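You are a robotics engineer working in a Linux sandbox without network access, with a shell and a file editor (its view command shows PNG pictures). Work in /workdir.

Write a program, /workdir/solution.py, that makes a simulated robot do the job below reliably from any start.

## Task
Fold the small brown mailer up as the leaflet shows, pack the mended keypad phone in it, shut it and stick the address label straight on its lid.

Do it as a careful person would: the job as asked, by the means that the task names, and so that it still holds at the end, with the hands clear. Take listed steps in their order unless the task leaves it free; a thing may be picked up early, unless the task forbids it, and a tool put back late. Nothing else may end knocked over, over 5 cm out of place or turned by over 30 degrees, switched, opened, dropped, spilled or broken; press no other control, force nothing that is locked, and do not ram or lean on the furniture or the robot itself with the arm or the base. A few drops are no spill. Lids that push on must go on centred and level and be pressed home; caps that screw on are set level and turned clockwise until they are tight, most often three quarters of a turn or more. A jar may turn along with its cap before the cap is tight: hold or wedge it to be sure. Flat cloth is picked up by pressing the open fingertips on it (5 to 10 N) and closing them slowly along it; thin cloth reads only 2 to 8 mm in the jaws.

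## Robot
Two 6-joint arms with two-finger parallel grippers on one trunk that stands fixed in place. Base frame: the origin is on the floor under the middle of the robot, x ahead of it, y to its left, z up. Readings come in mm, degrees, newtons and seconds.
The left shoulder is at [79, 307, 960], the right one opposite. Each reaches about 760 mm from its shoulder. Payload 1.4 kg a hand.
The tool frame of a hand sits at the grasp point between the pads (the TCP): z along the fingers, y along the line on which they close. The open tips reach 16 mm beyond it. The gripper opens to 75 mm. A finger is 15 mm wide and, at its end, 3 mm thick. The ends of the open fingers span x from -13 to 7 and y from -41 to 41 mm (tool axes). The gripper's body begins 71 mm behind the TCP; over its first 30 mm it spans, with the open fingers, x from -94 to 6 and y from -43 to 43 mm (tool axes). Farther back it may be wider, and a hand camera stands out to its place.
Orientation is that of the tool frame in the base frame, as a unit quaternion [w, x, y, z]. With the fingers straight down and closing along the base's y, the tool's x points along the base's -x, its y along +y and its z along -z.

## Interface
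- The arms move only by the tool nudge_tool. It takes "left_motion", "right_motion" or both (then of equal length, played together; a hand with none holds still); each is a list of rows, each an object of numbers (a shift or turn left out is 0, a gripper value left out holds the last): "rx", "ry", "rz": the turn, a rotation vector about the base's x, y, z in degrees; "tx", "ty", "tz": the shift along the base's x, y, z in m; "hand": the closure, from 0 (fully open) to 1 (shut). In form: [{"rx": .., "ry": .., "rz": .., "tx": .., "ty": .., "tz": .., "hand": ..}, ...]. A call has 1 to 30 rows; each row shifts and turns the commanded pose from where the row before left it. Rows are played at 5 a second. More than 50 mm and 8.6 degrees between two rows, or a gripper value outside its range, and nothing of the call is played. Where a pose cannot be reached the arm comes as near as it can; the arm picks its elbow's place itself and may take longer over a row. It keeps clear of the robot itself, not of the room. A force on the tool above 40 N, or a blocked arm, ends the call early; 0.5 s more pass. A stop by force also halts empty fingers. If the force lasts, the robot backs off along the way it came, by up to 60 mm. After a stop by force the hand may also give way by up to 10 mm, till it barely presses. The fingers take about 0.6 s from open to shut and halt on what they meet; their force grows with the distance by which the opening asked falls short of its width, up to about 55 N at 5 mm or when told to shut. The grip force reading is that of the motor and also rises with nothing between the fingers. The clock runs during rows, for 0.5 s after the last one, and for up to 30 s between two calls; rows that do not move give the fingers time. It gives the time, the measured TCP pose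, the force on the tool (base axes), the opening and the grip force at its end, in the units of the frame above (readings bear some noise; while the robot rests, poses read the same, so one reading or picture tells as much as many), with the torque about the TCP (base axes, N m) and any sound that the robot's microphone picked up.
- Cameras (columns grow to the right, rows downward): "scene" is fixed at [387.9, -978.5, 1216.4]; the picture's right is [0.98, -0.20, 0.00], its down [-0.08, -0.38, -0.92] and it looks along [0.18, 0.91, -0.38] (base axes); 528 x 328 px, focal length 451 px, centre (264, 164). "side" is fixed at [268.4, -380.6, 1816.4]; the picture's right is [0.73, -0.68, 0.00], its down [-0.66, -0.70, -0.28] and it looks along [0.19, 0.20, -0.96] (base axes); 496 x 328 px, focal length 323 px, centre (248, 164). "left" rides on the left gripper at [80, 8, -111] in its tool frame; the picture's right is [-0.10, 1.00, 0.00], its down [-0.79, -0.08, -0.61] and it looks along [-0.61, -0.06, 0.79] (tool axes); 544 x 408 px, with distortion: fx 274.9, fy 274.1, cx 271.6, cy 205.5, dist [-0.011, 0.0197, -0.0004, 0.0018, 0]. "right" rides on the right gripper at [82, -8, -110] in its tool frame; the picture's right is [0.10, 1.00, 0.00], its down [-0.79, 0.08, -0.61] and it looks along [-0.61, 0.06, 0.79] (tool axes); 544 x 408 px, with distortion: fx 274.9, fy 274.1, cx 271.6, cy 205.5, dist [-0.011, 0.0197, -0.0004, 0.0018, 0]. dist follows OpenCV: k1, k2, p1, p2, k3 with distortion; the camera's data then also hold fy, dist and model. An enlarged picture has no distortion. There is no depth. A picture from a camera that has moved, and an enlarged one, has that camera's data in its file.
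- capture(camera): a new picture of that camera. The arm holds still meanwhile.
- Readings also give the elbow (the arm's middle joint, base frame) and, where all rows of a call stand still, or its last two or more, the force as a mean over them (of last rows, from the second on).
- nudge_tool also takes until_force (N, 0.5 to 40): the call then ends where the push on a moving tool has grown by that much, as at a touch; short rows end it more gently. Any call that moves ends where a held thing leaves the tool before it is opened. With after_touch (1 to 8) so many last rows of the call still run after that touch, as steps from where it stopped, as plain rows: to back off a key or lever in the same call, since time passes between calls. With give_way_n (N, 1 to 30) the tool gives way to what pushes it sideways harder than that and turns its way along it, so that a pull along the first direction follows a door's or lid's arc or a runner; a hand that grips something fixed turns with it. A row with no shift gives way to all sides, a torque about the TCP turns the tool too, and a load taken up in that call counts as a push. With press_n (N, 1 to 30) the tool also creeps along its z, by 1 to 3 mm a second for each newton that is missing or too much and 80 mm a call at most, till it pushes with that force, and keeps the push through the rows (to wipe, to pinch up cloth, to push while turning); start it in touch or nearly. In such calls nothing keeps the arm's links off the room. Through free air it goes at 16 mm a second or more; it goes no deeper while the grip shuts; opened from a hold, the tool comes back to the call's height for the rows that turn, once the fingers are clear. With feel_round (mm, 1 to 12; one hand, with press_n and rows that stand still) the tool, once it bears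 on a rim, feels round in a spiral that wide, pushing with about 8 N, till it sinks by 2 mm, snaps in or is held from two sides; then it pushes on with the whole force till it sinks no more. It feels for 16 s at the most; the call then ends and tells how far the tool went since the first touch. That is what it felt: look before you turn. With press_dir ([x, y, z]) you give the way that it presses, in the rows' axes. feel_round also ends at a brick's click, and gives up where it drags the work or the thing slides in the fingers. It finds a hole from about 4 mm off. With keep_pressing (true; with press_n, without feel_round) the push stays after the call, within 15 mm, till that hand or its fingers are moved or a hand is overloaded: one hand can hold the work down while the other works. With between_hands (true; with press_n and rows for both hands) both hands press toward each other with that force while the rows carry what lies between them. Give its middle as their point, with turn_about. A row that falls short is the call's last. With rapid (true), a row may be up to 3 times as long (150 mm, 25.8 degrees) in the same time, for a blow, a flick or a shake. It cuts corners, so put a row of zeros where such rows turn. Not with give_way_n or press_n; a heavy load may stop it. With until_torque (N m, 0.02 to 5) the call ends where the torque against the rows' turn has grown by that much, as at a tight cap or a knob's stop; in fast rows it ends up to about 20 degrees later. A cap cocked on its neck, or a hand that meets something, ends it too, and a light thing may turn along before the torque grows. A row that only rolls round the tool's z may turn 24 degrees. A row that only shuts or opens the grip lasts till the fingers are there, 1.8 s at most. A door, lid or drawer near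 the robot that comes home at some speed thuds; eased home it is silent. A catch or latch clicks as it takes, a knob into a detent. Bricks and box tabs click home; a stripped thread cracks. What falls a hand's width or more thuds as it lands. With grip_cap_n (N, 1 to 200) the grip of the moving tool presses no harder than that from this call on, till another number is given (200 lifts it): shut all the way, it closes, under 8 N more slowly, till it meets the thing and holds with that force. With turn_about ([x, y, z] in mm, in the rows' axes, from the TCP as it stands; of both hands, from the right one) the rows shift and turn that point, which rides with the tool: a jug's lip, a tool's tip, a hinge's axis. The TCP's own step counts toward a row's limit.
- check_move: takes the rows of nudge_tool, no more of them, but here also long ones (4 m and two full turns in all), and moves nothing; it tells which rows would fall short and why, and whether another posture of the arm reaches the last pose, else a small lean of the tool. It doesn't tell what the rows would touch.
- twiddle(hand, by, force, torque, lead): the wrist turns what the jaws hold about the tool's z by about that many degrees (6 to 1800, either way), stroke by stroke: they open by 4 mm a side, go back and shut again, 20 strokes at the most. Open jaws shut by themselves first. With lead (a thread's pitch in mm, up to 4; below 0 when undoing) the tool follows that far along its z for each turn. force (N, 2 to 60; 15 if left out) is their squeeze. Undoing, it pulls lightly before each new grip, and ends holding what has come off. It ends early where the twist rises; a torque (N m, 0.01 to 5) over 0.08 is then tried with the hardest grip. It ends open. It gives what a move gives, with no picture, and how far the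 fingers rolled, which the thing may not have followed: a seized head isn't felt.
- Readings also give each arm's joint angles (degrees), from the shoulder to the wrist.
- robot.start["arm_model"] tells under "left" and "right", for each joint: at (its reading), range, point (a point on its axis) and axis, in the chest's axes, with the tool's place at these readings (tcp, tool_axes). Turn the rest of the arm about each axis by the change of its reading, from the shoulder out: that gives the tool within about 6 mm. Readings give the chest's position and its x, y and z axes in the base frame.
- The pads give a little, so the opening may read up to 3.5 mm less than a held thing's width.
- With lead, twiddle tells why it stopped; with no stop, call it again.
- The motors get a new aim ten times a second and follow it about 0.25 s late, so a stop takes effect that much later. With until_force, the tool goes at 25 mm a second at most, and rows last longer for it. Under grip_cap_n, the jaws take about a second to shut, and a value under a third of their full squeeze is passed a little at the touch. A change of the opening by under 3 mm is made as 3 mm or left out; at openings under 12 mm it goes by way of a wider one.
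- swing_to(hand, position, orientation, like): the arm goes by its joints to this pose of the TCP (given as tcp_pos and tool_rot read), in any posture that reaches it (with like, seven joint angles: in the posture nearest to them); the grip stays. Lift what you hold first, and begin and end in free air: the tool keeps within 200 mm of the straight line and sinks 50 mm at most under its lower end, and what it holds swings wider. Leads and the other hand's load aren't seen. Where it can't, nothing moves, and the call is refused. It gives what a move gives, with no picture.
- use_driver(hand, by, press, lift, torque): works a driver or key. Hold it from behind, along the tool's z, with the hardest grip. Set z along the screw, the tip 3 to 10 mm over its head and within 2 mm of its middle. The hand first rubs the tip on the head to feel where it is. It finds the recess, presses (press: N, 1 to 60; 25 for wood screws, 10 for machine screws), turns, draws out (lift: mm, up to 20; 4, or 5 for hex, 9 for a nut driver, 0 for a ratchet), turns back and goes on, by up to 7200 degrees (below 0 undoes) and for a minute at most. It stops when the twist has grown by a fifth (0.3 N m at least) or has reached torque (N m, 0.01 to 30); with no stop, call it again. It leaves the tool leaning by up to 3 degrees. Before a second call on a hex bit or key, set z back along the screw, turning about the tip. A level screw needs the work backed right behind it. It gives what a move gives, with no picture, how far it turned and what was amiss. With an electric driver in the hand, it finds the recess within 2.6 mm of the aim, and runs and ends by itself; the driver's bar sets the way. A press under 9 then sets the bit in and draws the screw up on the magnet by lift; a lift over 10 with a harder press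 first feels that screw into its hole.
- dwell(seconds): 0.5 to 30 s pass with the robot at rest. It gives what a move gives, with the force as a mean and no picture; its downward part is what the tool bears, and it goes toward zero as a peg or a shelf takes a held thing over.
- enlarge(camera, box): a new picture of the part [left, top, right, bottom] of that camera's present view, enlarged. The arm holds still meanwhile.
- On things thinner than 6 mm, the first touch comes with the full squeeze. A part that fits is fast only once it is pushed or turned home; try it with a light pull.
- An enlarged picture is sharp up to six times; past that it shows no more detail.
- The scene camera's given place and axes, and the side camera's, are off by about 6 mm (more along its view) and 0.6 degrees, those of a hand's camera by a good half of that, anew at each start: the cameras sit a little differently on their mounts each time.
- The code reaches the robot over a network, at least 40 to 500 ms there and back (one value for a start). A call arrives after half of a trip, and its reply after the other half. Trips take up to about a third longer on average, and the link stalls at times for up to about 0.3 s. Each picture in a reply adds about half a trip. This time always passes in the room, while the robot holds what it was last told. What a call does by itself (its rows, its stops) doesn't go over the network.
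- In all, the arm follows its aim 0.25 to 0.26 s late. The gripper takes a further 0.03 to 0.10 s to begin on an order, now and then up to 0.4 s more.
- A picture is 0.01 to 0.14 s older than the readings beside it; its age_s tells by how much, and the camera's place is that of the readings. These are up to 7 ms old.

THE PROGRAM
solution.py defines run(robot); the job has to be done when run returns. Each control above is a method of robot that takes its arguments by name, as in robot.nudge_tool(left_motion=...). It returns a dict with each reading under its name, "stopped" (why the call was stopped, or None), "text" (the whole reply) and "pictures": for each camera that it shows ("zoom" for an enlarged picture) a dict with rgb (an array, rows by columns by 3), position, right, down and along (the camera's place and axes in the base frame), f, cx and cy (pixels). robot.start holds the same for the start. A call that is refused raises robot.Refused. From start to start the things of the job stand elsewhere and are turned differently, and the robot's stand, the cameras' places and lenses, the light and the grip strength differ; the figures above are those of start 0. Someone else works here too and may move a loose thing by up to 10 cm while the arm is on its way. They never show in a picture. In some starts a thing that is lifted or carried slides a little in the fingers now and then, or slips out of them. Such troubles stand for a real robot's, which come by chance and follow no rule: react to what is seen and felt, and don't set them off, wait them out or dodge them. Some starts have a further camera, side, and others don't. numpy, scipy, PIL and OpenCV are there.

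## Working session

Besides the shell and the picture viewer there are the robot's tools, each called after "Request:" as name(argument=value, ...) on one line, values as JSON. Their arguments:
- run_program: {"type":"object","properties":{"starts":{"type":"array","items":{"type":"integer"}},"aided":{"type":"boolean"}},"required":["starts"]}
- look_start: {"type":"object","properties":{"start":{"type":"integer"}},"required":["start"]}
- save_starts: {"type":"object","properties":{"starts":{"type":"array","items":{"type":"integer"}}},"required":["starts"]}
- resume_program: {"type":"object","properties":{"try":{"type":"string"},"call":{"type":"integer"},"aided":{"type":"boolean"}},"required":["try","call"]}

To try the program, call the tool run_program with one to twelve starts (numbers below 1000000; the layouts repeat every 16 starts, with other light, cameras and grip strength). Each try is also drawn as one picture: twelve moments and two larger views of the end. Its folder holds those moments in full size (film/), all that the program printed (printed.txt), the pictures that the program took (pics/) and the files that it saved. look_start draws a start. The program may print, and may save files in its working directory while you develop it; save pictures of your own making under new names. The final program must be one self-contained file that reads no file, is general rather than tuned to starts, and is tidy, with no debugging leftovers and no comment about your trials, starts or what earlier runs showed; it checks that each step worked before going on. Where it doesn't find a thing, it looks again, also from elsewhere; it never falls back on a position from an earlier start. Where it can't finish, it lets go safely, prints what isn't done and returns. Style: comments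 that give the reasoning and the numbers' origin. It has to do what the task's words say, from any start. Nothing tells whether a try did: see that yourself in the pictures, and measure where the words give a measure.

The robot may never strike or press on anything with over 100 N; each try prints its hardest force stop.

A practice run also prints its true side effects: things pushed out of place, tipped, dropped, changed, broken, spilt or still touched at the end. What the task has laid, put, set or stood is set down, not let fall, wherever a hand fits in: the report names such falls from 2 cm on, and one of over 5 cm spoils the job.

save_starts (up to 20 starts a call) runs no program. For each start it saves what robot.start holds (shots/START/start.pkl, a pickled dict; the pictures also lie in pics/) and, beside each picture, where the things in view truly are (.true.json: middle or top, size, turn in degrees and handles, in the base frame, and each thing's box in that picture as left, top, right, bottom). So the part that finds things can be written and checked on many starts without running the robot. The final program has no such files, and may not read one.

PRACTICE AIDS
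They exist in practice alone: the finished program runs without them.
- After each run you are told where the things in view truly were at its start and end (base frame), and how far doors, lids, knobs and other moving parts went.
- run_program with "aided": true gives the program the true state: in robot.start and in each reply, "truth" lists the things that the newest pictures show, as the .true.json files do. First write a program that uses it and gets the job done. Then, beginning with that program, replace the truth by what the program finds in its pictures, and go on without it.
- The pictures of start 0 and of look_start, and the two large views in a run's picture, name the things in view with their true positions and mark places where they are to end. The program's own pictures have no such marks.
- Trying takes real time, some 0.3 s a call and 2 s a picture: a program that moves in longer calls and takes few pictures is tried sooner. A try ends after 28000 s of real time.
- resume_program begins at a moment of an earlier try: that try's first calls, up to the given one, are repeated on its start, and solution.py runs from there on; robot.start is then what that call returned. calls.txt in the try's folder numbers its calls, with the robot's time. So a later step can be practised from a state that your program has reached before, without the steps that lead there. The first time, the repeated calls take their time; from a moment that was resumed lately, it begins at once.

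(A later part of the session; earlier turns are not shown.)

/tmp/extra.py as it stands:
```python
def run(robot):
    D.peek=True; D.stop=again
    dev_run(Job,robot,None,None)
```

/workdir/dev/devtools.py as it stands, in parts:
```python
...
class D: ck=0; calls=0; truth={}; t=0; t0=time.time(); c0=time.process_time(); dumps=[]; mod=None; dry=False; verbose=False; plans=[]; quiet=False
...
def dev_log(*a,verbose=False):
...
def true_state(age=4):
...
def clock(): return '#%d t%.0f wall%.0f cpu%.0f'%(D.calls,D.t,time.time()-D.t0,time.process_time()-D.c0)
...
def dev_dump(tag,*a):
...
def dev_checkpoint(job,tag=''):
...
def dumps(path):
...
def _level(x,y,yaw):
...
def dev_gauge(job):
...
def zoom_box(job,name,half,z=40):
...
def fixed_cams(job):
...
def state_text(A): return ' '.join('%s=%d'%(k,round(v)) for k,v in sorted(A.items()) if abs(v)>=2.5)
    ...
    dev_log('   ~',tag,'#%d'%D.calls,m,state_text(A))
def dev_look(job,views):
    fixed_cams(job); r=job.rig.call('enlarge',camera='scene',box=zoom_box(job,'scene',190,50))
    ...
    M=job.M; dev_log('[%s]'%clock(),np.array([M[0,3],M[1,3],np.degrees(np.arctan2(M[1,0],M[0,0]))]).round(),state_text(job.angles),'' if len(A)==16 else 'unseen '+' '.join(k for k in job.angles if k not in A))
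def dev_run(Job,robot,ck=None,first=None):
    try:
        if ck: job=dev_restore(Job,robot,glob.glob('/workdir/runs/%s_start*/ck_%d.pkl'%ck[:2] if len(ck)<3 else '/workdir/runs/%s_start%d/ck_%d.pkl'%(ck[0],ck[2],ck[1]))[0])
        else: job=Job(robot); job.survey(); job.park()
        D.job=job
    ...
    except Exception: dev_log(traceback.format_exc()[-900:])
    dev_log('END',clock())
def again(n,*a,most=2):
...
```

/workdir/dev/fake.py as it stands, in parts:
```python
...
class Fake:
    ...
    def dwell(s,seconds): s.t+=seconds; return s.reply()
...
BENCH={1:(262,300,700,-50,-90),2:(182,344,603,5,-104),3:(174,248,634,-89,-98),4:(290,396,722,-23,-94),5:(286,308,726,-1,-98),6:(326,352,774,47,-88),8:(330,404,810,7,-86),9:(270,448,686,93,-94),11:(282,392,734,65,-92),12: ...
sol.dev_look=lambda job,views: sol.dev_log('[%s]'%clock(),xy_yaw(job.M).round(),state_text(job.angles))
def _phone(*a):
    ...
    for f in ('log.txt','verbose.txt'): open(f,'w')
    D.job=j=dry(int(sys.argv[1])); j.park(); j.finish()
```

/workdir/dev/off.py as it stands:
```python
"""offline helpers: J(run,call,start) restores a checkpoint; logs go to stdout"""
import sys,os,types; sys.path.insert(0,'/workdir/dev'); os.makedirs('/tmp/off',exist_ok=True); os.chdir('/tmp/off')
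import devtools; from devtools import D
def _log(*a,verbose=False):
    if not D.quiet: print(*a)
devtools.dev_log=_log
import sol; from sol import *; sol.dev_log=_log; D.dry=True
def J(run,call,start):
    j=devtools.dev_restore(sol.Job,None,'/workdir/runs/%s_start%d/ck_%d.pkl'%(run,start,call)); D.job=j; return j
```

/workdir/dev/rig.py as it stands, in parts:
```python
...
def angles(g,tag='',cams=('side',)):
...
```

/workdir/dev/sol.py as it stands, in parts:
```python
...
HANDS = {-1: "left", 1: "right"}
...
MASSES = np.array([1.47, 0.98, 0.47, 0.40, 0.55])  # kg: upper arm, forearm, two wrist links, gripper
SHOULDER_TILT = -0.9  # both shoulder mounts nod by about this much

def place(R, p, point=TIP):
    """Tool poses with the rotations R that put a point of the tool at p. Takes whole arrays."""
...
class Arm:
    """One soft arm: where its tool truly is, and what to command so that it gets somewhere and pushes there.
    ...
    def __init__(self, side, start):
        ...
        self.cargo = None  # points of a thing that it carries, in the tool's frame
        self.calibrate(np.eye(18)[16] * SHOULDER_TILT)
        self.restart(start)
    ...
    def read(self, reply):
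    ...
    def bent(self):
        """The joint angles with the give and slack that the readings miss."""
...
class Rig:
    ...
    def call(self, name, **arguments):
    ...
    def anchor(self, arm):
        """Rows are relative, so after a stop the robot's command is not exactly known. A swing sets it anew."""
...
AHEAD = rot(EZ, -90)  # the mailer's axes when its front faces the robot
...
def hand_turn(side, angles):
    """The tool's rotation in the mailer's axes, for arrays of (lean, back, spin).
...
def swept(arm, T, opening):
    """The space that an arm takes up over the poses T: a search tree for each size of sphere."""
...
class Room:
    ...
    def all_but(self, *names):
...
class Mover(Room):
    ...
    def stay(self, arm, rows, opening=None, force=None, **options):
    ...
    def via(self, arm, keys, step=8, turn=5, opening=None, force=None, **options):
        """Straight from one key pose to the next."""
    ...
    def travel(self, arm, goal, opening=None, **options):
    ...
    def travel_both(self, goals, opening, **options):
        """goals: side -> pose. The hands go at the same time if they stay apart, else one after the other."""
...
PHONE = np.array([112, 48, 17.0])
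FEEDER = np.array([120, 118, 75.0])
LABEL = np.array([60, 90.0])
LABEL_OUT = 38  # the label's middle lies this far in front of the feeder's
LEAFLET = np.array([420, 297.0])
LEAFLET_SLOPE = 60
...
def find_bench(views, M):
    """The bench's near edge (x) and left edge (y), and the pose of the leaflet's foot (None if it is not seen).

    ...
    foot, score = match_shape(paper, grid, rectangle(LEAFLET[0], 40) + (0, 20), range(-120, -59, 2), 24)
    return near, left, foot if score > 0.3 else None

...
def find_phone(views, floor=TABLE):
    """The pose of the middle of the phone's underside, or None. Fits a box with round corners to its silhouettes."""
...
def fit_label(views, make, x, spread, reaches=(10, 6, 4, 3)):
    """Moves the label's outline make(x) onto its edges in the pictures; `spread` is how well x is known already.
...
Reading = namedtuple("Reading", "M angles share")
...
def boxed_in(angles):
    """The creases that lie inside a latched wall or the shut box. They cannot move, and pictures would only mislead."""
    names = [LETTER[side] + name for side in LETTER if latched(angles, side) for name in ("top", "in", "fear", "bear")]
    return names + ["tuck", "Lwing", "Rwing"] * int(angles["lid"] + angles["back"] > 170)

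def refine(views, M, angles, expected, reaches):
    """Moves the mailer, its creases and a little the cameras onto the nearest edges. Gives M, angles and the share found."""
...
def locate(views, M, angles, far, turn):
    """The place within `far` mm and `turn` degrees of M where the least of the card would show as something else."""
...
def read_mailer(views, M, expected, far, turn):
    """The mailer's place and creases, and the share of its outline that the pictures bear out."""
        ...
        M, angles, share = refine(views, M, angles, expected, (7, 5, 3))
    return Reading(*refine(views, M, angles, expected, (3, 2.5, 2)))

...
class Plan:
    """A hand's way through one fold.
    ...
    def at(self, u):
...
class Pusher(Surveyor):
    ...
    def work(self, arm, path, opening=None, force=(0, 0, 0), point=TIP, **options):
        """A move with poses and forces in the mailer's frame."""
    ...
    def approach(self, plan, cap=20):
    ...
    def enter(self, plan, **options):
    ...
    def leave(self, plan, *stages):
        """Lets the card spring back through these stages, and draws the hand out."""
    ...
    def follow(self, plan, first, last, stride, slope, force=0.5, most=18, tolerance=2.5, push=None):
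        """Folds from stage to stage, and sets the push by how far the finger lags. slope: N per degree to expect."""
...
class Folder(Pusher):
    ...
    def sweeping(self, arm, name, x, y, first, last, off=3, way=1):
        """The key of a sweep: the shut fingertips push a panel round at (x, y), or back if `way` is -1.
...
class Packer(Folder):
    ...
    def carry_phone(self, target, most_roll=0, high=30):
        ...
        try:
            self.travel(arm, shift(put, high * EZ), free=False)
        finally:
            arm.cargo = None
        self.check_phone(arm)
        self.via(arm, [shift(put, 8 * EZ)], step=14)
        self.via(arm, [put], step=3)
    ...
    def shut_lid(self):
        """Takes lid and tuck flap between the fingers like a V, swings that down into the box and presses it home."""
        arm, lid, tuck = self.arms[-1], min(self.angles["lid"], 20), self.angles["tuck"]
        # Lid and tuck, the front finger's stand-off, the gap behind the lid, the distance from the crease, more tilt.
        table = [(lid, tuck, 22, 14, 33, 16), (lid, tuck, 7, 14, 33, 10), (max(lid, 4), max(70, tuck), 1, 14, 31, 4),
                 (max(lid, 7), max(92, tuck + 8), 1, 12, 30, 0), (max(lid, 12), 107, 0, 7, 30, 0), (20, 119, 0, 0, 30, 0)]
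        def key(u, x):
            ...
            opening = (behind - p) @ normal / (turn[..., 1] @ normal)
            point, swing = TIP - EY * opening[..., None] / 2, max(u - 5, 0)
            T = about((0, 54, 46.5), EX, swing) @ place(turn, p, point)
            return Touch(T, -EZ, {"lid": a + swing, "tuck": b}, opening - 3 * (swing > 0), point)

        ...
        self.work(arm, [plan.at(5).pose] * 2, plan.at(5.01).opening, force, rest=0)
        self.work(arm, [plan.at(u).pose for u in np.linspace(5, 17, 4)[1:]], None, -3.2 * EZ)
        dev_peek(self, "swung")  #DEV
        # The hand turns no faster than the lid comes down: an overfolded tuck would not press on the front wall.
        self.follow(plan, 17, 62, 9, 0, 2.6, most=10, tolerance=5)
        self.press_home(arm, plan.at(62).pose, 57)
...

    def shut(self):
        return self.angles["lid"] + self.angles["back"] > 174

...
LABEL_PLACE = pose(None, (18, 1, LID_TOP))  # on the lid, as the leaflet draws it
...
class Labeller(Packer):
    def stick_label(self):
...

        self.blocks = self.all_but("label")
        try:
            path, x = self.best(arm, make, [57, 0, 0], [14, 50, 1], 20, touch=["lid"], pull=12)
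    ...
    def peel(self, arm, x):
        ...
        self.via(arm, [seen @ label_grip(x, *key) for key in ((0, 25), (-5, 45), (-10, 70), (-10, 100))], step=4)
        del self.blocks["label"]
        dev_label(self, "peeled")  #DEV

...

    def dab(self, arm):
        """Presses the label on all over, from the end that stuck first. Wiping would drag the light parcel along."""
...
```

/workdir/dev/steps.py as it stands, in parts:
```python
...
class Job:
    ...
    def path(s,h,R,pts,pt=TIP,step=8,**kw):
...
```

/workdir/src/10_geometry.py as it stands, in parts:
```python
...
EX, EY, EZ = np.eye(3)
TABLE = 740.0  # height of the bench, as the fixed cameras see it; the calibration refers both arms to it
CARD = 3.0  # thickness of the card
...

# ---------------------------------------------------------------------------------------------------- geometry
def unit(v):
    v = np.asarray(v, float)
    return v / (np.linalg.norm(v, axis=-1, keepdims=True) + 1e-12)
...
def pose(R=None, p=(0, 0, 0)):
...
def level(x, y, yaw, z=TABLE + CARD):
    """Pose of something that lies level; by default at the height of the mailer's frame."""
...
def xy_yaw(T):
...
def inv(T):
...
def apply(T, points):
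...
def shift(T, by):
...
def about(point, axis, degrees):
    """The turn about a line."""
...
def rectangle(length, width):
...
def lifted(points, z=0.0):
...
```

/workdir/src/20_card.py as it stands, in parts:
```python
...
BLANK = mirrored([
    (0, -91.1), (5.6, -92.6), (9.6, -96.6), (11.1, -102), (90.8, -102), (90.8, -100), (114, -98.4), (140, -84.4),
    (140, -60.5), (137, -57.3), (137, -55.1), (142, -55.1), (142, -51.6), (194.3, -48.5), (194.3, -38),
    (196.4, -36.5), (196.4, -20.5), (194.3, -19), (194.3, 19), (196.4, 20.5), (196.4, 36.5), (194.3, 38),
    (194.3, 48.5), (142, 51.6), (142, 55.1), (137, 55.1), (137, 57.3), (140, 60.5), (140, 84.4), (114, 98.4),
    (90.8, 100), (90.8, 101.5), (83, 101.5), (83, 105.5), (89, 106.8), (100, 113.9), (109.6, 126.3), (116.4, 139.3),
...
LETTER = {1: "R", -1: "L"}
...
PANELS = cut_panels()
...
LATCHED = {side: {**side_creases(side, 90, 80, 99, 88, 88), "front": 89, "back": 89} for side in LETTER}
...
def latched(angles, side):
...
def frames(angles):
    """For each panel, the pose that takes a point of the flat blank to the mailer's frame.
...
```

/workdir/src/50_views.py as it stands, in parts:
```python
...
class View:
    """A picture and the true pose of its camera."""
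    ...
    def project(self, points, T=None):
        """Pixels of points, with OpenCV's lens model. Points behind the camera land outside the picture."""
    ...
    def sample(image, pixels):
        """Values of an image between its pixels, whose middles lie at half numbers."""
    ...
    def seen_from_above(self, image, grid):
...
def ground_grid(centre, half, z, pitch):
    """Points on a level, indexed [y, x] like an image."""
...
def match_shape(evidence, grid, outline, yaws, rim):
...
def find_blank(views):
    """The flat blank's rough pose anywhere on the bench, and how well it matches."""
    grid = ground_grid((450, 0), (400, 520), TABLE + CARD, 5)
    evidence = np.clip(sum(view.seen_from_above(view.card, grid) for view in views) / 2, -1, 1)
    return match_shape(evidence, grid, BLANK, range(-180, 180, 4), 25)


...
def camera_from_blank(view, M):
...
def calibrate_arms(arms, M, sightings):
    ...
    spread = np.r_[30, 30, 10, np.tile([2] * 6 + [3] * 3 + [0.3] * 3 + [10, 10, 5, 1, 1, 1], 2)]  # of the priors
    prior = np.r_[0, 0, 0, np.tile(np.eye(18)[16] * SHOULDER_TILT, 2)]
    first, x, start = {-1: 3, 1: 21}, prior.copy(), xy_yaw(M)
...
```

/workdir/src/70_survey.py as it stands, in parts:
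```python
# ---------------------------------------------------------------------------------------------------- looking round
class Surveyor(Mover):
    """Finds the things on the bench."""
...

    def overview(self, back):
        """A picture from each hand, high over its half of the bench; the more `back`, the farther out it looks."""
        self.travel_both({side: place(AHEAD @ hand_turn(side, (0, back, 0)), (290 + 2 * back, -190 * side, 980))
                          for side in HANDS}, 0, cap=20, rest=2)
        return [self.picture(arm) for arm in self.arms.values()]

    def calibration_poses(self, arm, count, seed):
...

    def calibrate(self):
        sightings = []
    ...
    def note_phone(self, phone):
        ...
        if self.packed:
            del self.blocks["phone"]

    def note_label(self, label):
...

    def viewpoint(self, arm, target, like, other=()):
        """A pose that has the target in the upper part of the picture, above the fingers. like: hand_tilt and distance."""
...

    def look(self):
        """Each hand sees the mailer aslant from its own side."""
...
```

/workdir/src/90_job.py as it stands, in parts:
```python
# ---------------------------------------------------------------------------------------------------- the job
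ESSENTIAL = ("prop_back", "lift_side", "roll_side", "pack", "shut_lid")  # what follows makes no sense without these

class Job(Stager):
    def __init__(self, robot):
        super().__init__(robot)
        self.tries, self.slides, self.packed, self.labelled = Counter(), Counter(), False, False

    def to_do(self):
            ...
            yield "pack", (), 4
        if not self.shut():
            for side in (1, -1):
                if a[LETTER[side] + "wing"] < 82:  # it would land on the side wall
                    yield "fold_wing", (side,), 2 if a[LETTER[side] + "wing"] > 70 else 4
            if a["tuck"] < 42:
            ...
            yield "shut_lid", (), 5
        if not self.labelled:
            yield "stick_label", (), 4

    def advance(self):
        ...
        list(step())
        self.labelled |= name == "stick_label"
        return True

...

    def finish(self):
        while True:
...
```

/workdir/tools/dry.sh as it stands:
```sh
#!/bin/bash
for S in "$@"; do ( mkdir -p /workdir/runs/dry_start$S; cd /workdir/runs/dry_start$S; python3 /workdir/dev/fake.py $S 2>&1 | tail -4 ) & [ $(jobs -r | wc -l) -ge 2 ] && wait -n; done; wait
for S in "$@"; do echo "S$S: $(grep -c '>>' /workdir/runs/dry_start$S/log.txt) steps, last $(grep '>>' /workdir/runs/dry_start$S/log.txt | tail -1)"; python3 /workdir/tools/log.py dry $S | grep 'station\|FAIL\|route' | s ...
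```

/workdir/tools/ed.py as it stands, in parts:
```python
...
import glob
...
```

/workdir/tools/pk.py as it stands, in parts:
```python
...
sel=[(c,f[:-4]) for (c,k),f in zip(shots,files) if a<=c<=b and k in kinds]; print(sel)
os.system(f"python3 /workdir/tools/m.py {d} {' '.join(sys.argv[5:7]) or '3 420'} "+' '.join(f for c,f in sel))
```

View /workdir/view/a.png

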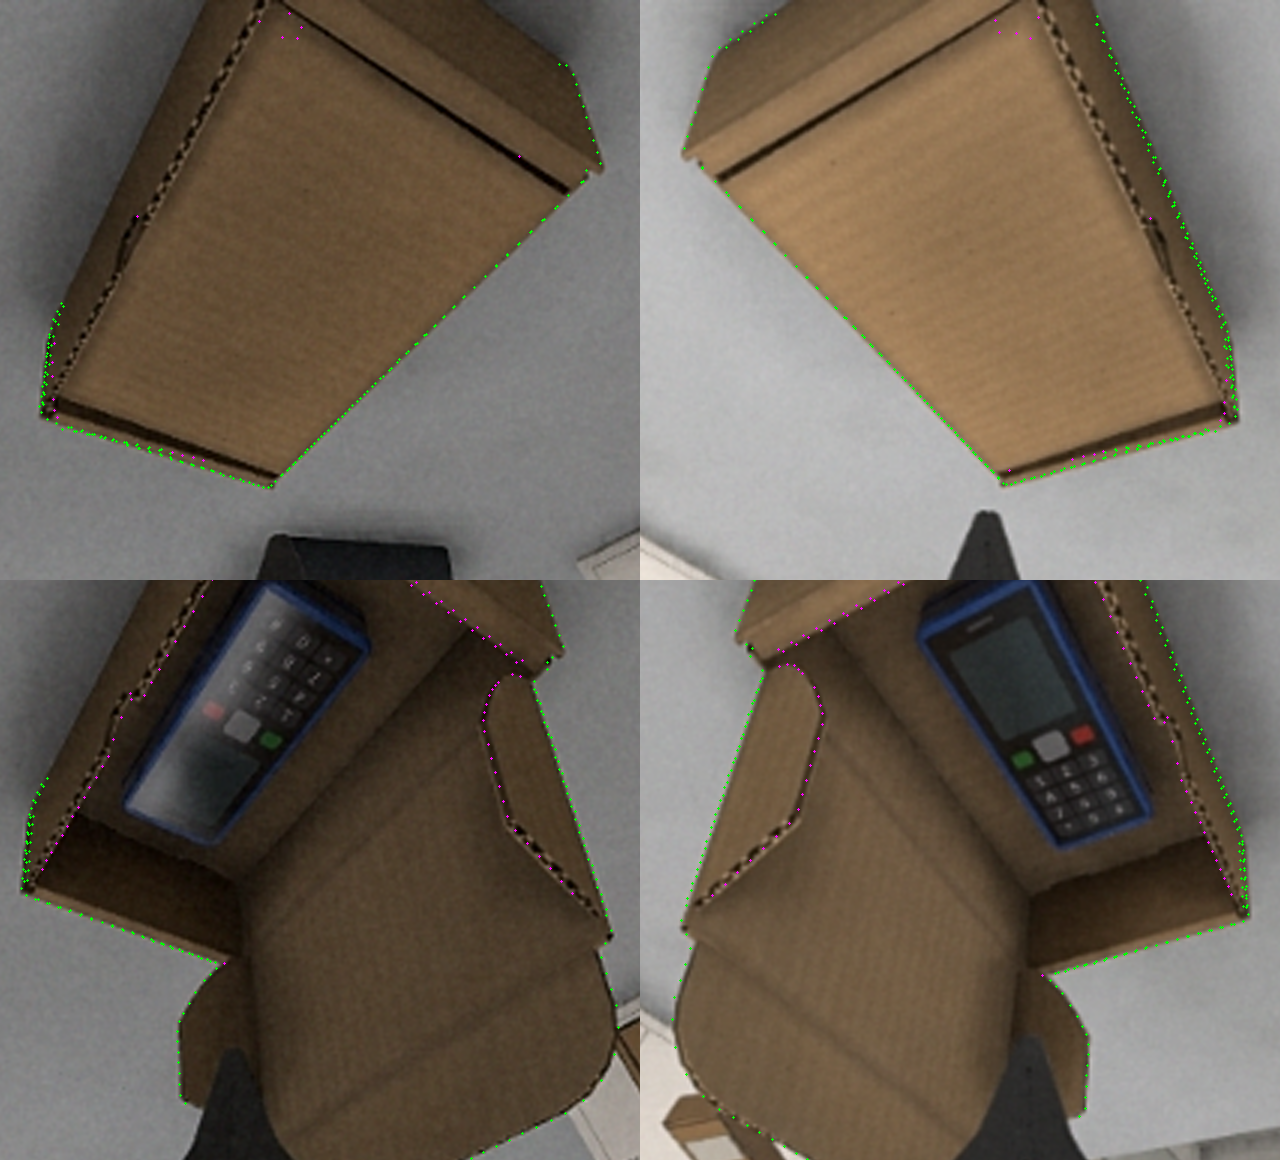

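```bash
cd /workdir; cat > /tmp/e.py <<'E'
import sys; sys.path.insert(0,'/workdir/tools')
from ed import *
sub('60','angles["lid"] + angles["back"] > 170','angles["lid"] + angles["back"] > 155')
sub('60','''    return Reading(*refine(''','''    for side in LETTER:
        if latched(angles, side):
            angles.update({name: LATCHED[side][name] for name in boxed_in(angles) if name in LATCHED[side]})
    return Reading(*refine(''')
s=open('/workdir/src/70_survey.py').read()
a=s.index('    def calibrate(self):'); b=s.index('    def viewpoint('); c=s.index('    def look(self):')
s=s[:a]+'''    def calibrate(self, seed):
        """Calibrates both arms on the flat blank. Tells whether the pictures agree; they do not if it has been moved."""
        sightings = []
        for side, arm in self.arms.items():
            aside = place(AHEAD @ hand_turn(-side, (10, 10, 20)), (290, 420 * side, 960))
            self.travel_both({-side: aside, side: arm.goal}, 0)
            for T in self.calibration_poses(arm, 7, seed):
                self.travel(arm, T, rest=2)
                fit = camera_from_blank(self.picture(arm), self.M)
                if fit:
                    sightings.append((arm, arm.bent(), *fit))
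        self.M, misfits = calibrate_arms(self.arms, self.M, sightings)
        dev_log("  misfits", misfits)  #DEV
        if (misfits < 3).sum() >= 12:
            return True
        for arm in self.arms.values():
            arm.calibrate(UNCALIBRATED)
        return False

    def note_phone(self, phone):
        self.phone, self.blocks["phone"] = phone, (shift(phone, EZ * PHONE[2] / 2), PHONE / 2)

    def note_label(self, label):
        self.label = label
        self.blocks["feeder"] = (label @ pose(None, (0, LABEL_OUT, -FEEDER[2] / 2)), FEEDER / 2)
        self.blocks["label"] = (label, np.r_[LABEL / 2, 1])

    def search(self, find, what, views=()):
        """What find(views) finds in these views, or else in more and more pictures from high above."""
        found, views = find(views) if views else None, list(views)
        for backs in OVERVIEWS:
            if found is None:
                views = views[-4:] + self.overview(*backs)
                found = find(views[-4:]) if backs is OVERVIEWS[0] else find(views)
        if found is None:
            raise Lost(f"the {what} is not to be seen")
        return found

    def survey(self):
        for arm in self.arms.values():
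            self.rig.anchor(arm)
        for attempt in range(4):
            try:
                self.M = self.search(find_blank, "flat mailer")
                if self.calibrate(attempt):
                    break
            except Failed as failure:
                dev_log("  FAILED", failure)  #DEV
                continue
        else:
            raise Lost("the arms could not be calibrated on the flat mailer")
        views = self.overview(*OVERVIEWS[0])
        dev_gauge(self)  #DEV
        dev_dump("overview2", views, self.M)  #DEV
        self.near, self.left, foot = self.search(lambda views: find_bench(views, self.M), "leaflet", views)
        board = foot @ about((0, 0, 0), EX, LEAFLET_SLOPE) @ pose(None, (0, LEAFLET[1] / 2, -40))
        self.blocks["leaflet"] = (board, np.r_[LEAFLET / 2, 40])
        self.note_phone(self.search(find_phone, "phone", views))
        self.note_label(self.search(find_label, "label", views))
        dev_log("  bench", self.near, self.left, xy_yaw(foot), "phone", xy_yaw(self.phone), "label", xy_yaw(self.label))  #DEV

'''+s[b:c]+'''    def close_views(self, tilt, azimuth, distance):
        """Each hand sees the mailer aslant from its own side."""
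        height = max(apply(F, lifted(PANELS[name].outline.points))[:, 2].max() for name, F in frames(self.angles).items())
        target = apply(self.M, (0, 45 if self.angles["back"] < 50 else 5, min(height / 3, 45)))
        left = self.viewpoint(self.arms[-1], target, [tilt, azimuth, distance])
        right = self.viewpoint(self.arms[1], target, [tilt, azimuth, distance], swept(self.arms[-1], [left], 0))
        self.travel_both({-1: left, 1: right}, 0, cap=20, rest=2)
        return [self.picture(arm) for arm in self.arms.values()]

    def look(self):
        """Reads the mailer's place and creases anew. If it is not where it was, the search widens to the whole bench."""
        for attempt, like in enumerate(2 * [(27, 55, 335), (15, 80, 350)]):
            if attempt == 2:
                self.M = locate(self.overview(*OVERVIEWS[0]), level(450, 50, -90), self.angles, 330, 180)
            # Only from low down does a lid that is not quite shut stand out against the bench.
            views = self.close_views(*((50, 85, 310) if self.angles["lid"] > 60 and attempt == 0 else like))
            reading = read_mailer(views, self.M, self.angles, 50, 24)
            if reading.share < 0.9:
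                reading = max(reading, read_mailer(views, self.M, self.angles, 140, 72), key=lambda r: r.share)
            moved = np.linalg.norm(reading.M[:3, 3] - self.M[:3, 3])
            dev_look(self, views, reading)  #DEV
            if reading.share > 0.7:
                self.M, self.angles = reading.M, reading.angles
            if reading.share > (0.7 if attempt else 0.85) and moved < 70:
                self.park()
                return views
        raise Lost("the mailer cannot be made out")
'''
s=s.replace('''    def overview(self, back):
        """A picture from each hand, high over its half of the bench; the more `back`, the farther out it looks."""
        self.travel_both({side: place(AHEAD @ hand_turn(side, (0, back, 0)), (290 + 2 * back, -190 * side, 980))
                          for side in HANDS}, 0, cap=20, rest=2)
        return [self.picture(arm) for arm in self.arms.values()]
''','''    def overview(self, *stands):
        """Pictures from high over each half of the bench. stands: how far the hands tip back, and how far out they are."""
        views = []
        for back, out in stands:
            self.travel_both({side: place(AHEAD @ hand_turn(side, (0, back, 0)), (290 + 2 * back, -out * side, 980))
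                              for side in HANDS}, 0, cap=20, rest=2)
            views += [self.picture(arm) for arm in self.arms.values()]
        return views
''').replace('''class Surveyor(Mover):''','''OVERVIEWS = [((5, 190), (35, 190)), ((15, 300), (42, 300)), ((-5, 130), (25, 130))]


class Surveyor(Mover):''')
s=s.replace('''        found, views = find(views) if views else None, list(views)
        for backs in OVERVIEWS:
            if found is None:
                views = views[-4:] + self.overview(*backs)
                found = find(views[-4:]) if backs is OVERVIEWS[0] else find(views)
        if found is None:
            raise Lost(f"the {what} is not to be seen")
        return found
''','''        for stands in OVERVIEWS:
            found = find(views or self.overview(*stands))
            if found is not None:
                return found
            views = None
        raise Lost(f"the {what} is not to be seen")
''').replace('views=()):\n        """What find(views) finds in these views, or else in more and more pictures from high above."""','views=None):\n        """What find(views) finds in the first overview, which may be given, or else in those from elsewhere."""')
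open('/workdir/src/70_survey.py','w').write(s)
sub('10','''

# ---------------------------------------------------------------------------------------------------- geometry''','''

class Lost(Failed):
    """A thing is not found, though it was looked for from several places."""


# ---------------------------------------------------------------------------------------------------- geometry''')
sub('30','SHOULDER_TILT = -0.9  # both shoulder mounts nod by about this much','UNCALIBRATED = np.eye(18)[16] * -0.9  # see Arm.calibrate; both shoulder mounts nod by about 0.9 degrees')
sub('30','self.calibrate(np.eye(18)[16] * SHOULDER_TILT)','self.calibrate(UNCALIBRATED)')
sub('50','np.tile(np.eye(18)[16] * SHOULDER_TILT, 2)]','UNCALIBRATED, UNCALIBRATED]')
sub('50','''    """The flat blank's rough pose anywhere on the bench, and how well it matches."""''','''    """The flat blank's rough pose anywhere on the bench, or None."""''')
sub('50','''    return match_shape(evidence, grid, BLANK, range(-180, 180, 4), 25)
''','''    M, score = match_shape(evidence, grid, BLANK, range(-180, 180, 4), 25)
    dev_log("  blank", xy_yaw(M), round(score, 2))  #DEV
    return M if score > 0.4 else None
''')
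sub('55',"and the pose of the leaflet's foot (None if it is not seen).","and the pose of the leaflet's foot; None if that is not seen.")
sub('55','return near, left, foot if score > 0.3 else None','return (near, left, foot) if score > 0.3 else None')
E
python3 /tmp/e.py; cat > /tmp/q.py <<'E'
exec(open('/workdir/dev/off.py').read())
import re
seen=set()
for d in sorted(glob.glob('/workdir/runs/0[67][0-9]_start*'))[::-1]:
    S=int(d.split('start')[1])
    if S%16 in seen or not os.path.exists(d+'/dump.pkl'): continue
    for tag,c,a,t in dumps(d):
        if tag.startswith('overview'):
            V=[View(p,p['T']) for p in a[0]][:4]; grid = ground_grid((450, 0), (400, 520), TABLE + CARD, 5)
            ev = np.clip(sum(view.seen_from_above(view.card, grid) for view in V) / 2, -1, 1); M,s=match_shape(ev, grid, BLANK, range(-180, 180, 4), 25)
            print(d[14:],tag,round(s,2),xy_yaw(inv(a[1])@M).round()); seen.add(S%16)
E
python3 tools/build.py only; python3 /tmp/q.py 2>&1 | head -30
```

```text
2439 lines
077_start31 overview2 0.82 [2. 0. 1.]
077_start27 overview2 0.88 [ 1. -2.  1.]
077_start24 overview2 0.89 [ 0. -1. -2.]
077_start21 overview2 0.94 [-2. -3.  1.]
077_start17 overview2 0.81 [-3.  2. -1.]
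076_start6 overview2 0.9 [2. 0. 2.]
076_start4 overview2 0.91 [ 1. -1. -0.]
076_start2 overview2 0.67 [-1. -7. -0.]
076_start0 overview2 0.85 [-1. -0. -2.]
071_start9 overview2 0.89 [ 2. -0. -0.]
Traceback (most recent call last):
  File "/tmp/q.py", line 11, in <module>
    print(d[14:],tag,round(s,2),xy_yaw(inv(a[1])@M).round()); seen.add(S%16)
                                       ~~~^^^^^^
  File "/workdir/dev/sol.py", line 100, in inv
    return pose(T[:3, :3].T, -T[:3, :3].T @ T[:3, 3])
                ~^^^^^^^^
TypeError: list indices must be integers or slices, not tuple
```

```bash
cd /workdir; cat > /tmp/e.py <<'E'
import sys; sys.path.insert(0,'/workdir/tools')
from ed import *
sub('85','''            self.travel(arm, shift(put, high * EZ), free=False)
        finally:''','''            self.travel(arm, shift(put, high * EZ), free=False)
        except Failed:  # back to where it came from, rather than let it fall
            put, target = take, self.phone
            self.travel(arm, shift(put, high * EZ), free=False)
        finally:''')
sub('85','''        del self.blocks["phone"]
        self.via(arm, [shift(take, 30''','''        self.blocks = self.all_but("phone")
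        self.via(arm, [shift(take, 30''')
sub('85','''        arm, lid, tuck = self.arms[-1], min(self.angles["lid"], 20), self.angles["tuck"]
''','''        arm, lid, tuck = self.arms[-1], min(self.angles["lid"], 20), self.angles["tuck"]
        swung = min(self.angles["lid"] - lid, 40)  # a lid that was down before has not sprung back all the way
''')
sub('85','max(u - 5, 0)\n','max(u - 5, swung)\n')
sub('85','opening - 3 * (swing > 0), point)','opening - 3 * (u > 5), point)')
sub('85','''for u in np.linspace(5, 17, 4)[1:]], None''','''for u in np.linspace(5, 17, 4)[1:] + swung], None''')
sub('85','self.follow(plan, 17, 62, 9,','self.follow(plan, 17 + swung, 62, 9,')
sub('85','''    def shut(self):
''','''    def press_lid(self):
        """The tuck flap is in, but the lid has come up again. The longer it is held down, the less it springs."""
        arm, lid = self.arms[-1], self.angles["lid"]
        plan = Plan(self, arm, self.sweeping(arm, "lid", -20, 190, lid - 1, 90, 0), [(lid, 5, 0, 0, 45), (lid, 5)], (lid, 90),
                    [(90, 50)], [20, 10, 40] * 2, [20, 20, 50] * 2, ["lid", "tuck", "front"])
        yield
        self.approach(plan)
        self.enter(plan)
        self.follow(plan, lid, 90, 9, 0.2, 3, most=12, push=-EZ)
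        self.work(arm, [plan.at(90).pose] * 2, None, -15 * EZ)
        self.rig.dwell(30)
        self.stay(arm, 3, None, [-8 * EZ, -3 * EZ, 0 * EZ], rest=0)
        self.leave(plan)
        self.angles["lid"] = 90

    def shut(self):
''')
sub('86','''        del self.blocks["label"]
''','''        self.blocks = self.all_but("label")
''')
sub('86','''    def dab(self, arm):''','''    def label_on_lid(self, views):
        """How far the label lies off its place (X, Y and yaw), or None if the lid does not show it."""
        lid = self.M @ frames(self.angles)["lid"] @ inv(frames({"back": 90, "lid": 90})["lid"]) @ LABEL_PLACE
        x, share = fit_label(views, lambda x: lid @ level(*x), np.zeros(4), [10, 10, 10, 2], (16, 10, 6, 4, 3))
        dev_log("  on lid", x, round(share, 2))  #DEV
        white = [view.sample(view.warmth, view.project(apply(lid @ level(*x), lifted(rectangle(40, 70))))) < 0.2 for view in views]
        return x[:3] if share > 0.3 and np.mean(white) > 0.7 else None

    def dab(self, arm):''')
s=open('/workdir/src/90_job.py').read()
s=s.replace('''        self.tries, self.slides, self.packed, self.labelled = Counter(), Counter(), False, False
''','''        self.tries, self.slides = Counter(), Counter()
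        self.packed, self.label_offset = False, None
''').replace('"pack", "shut_lid")','"pack", "shut_lid", "press_lid")').replace('''        if not self.shut():
            for side in (1, -1):
                if a[LETTER[side] + "wing"] < 82:  # it would land on the side wall
''','''        if "tuck" not in boxed_in(a):
            for side in (1, -1):
                if a[LETTER[side] + "wing"] < 78:  # it would land on the side wall
''').replace('''        if not self.labelled:
''','''        elif not self.shut():
            yield "press_lid", (), 6
        if self.label_offset is None:
''').replace('''        self.labelled |= name == "stick_label"
''','')
s=s[:s.index('    def finish(self):')]+'''    def take_stock(self, everything):
        """Looks at the mailer and at what is in it and on it; after a mishap, for the other things as well."""
        views = self.look()
        if not self.packed:
            seen = find_phone(views)
            dev_log("  phone seen", None if seen is None else xy_yaw(inv(self.phone) @ seen), verbose=True)  #DEV
            if everything or (seen is not None and np.linalg.norm(seen[:2, 3] - self.phone[:2, 3]) > 25):
                self.note_phone(self.search(find_phone, "phone"))
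                dev_log("  phone found", xy_yaw(self.phone))  #DEV
            corners = apply(inv(self.M) @ self.phone, lifted(rectangle(*PHONE[:2])))
            self.packed = self.latched(-1) and self.latched(1) and (np.abs(corners[:, :2]) < (88, 55)).all()
            if self.packed:
                self.blocks = self.all_but("phone")
        if self.tries["stick_label", ()] and self.label_offset is None:
            self.label_offset = self.label_on_lid(views)
            if self.label_offset is None:
                self.note_label(self.search(find_label, "label"))
        self.park()

    def finish(self):
        """A whole job takes some 35 rounds."""
        mishap = False
        for _ in range(120):
            try:
                self.take_stock(mishap)
                dev_checkpoint(self)  #DEV
                mishap = False
                if not self.advance():
                    return
            except Lost:
                raise
            except Failed as failure:
                dev_log("  FAILED", failure)  #DEV
                self.withdraw()
                mishap = True

    def report(self):
        undone = {"the mailer is not folded up": not (self.latched(-1) and self.latched(1)),
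                  "the phone is not packed": not self.packed, "the lid is not shut": not self.shut(),
                  "the label is not on the lid": self.label_offset is None,
                  "the label is askew": self.label_offset is not None and abs(self.label_offset[2]) > 8}
        print("Not done: " + ", ".join(text for text in undone if undone[text]) if any(undone.values()) else "Done.")


def run(robot):
    job = Job(robot)
    try:
        job.survey()
        job.finish()
    except (Failed, robot.Refused) as failure:
        print(f"Giving up: {failure}")
        job.withdraw()
    job.report()
'''
open('/workdir/src/90_job.py','w').write(s)
sub('70','''                self.park()
                return views''','''                return views''')
s=open('/workdir/dev/devtools.py').read()
a=s.index('def dev_look('); b=s.index('def dev_run(')
s=s[:a]+'''def dev_look(job,views,r):
    M=r.M; e=np.array([M[0,3],M[1,3],np.degrees(np.arctan2(M[1,0],M[0,0]))]); m,A,zoom,err=None,{},{},''
    if not D.dry:
        fixed_cams(job); keep=job.M; job.M=M; zoom=dict(job.rig.call('enlarge',camera='scene',box=zoom_box(job,'scene',190,50))['pictures']['zoom']); job.M=keep
        m,A=true_state(3); T=M
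        if m is not None:
            T=job.G@_level(*m); d=np.linalg.inv(T)@M; d=np.array([d[0,3],d[1,3],np.degrees(np.arctan2(d[1,0],d[0,0]))])
            if np.abs(d).max()>3: err='MERR %s'%d.round()
        dev_dump('look',views,(job.M.copy(),dict(job.angles)),(T,{**r.angles,**{k:v for k,v in A.items() if k in r.angles}},list(A)),zoom,getattr(job,'G',None))
    hid=[s+n for s in 'LR' for n in('out','top','in','fear','bear') if r.angles[s+'out']>82 and r.angles[s+'top']+r.angles[s+'in']>165]
    off=lambda k: k in A and abs(r.angles[k]-A[k])>(4.5 if k not in hid else 20)
    dev_log('[%s]'%clock(),e.round(),'q%.2f'%r.share,err,' '.join('%s=%d%s'%(k,round(v),'(%d!)'%round(A[k]) if off(k) else '') for k,v in sorted(r.angles.items()) if off(k) or abs(v)>3.5 and (k not in hid or k[1:]=='out')))
'''+s[b:]
s=s.replace("else: job=Job(robot); job.survey(); job.park()","else: D.job=job=Job(robot); job.survey()").replace('''    dev_log('END',clock())''','''    dev_log('END',clock()); D.job.report()''')
open('/workdir/dev/devtools.py','w').write(s)
s=open('/workdir/dev/fake.py').read()
s=s.replace('''sol.dev_look=lambda job,views: sol.dev_log('[%s]'%clock(),xy_yaw(job.M).round(),state_text(job.angles))''','''sol.read_mailer=lambda v,M,A,*a: sol.Reading(M,dict(A),1)
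sol.Labeller.label_on_lid=lambda s,v: np.zeros(3)''').replace("j.park(); j.finish()","j.park(); j.finish(); j.report()")
open('/workdir/dev/fake.py','w').write(s)
E
python3 /tmp/e.py; python3 tools/build.py only; N=4 tools/dry.sh 1 5; python3 tools/log.py dry 1 | tail -22 | cut -c1-170
```

```text
2498 lines
Done.
Done.
S1: 26 steps, last >> stick_label @0
pinch Lin: station [451 -70 -163] inf -> (0.0, ([410, 10, -88])) 1; move phone [297 250 90]; phone lies [0 0 0]; (451 -70 -163.) 
pinch Lin: station [451 -70 -163] inf -> (0.0, ([410, 10, -88])) 1; no place for the phone 0 0; way 21; (410 10 -88.) 
S5: 26 steps, last >> stick_label @0
pinch Lin: station [496 -34 -54] inf -> (0.0, ([410, 10, -88])) 1; move phone [321 250 60]; phone lies [0 0 0]; (496 -34 -54.) 
pinch Lin: station [496 -34 -54] inf -> (0.0, ([410, 10, -88])) 1; no place for the phone -4 0; way 20; (410 10 -88.) 
@0 pinch Rin: no place for the phone 0 0; (410 10 -88.) Rin=10
@0 pinch Rin: no place for the phone 0 0; (410 10 -88.) Rin=20
@0 pinch front: no place for the phone 0 0; (410 10 -88.) front=10
@0 pinch front: no place for the phone 0 0; (410 10 -88.) front=20
@0 lift_front: no place for the phone 0 0; (410 10 -88.) front=41
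@0 prop_back: no place for the phone 0 0; (410 10 -88.) back=42 front=32
@0 raise_back: no place for the phone 0 0; (410 10 -88.) back=71
@0 raise_front: no place for the phone 0 0; (410 10 -88.) front=82
@0 fold_ear 1 back: no place for the phone 0 0; (410 10 -88.) Rbear=84
@0 fold_ear 1 front: no place for the phone 0 0; (410 10 -88.) Rfear=84
@0 fold_ear -1 back: no place for the phone 0 0; (410 10 -88.) Lbear=84
@0 fold_ear -1 front: no place for the phone 0 0; (410 10 -88.) Lfear=84
@0 lift_side -1: no place for the phone 0 0; (410 10 -88.) Lin=30 Lout=42
@0 roll_side -1: no place for the phone 0 0; (410 10 -88.) Lout=90 back=89 front=89 Lin=0 Lbear=0 Lfear=0
@0 lift_side 1: no place for the phone 0 0; (410 10 -88.) Rin=30 Rout=42
@0 roll_side 1: no place for the phone 0 0; (410 10 -88.) Rout=90 Rin=0 Rbear=0 Rfear=0
@0 pack: no place for the phone 0 0; phone lies [0 0 -0]; (410 10 -88.) 
@0 fold_wing 1: (410 10 -88.) Rwing=86
@0 fold_wing -1: (410 10 -88.) Lwing=86
@0 fold_tuck: (410 10 -88.) tuck=55
@0 shut_lid: (410 10 -88.) lid=90 tuck=90
@0 stick_label: close-up [0 0 0 0 0 0]; in hand [0 0 0 0 0 0] 1; (410 10 -88.) 
```

```bash
cd /workdir; tools/go.sh 'D.peek=False; D.stop=lambda n,*a: again(n,*a,most=3)'
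```

```text
2503 lines
```

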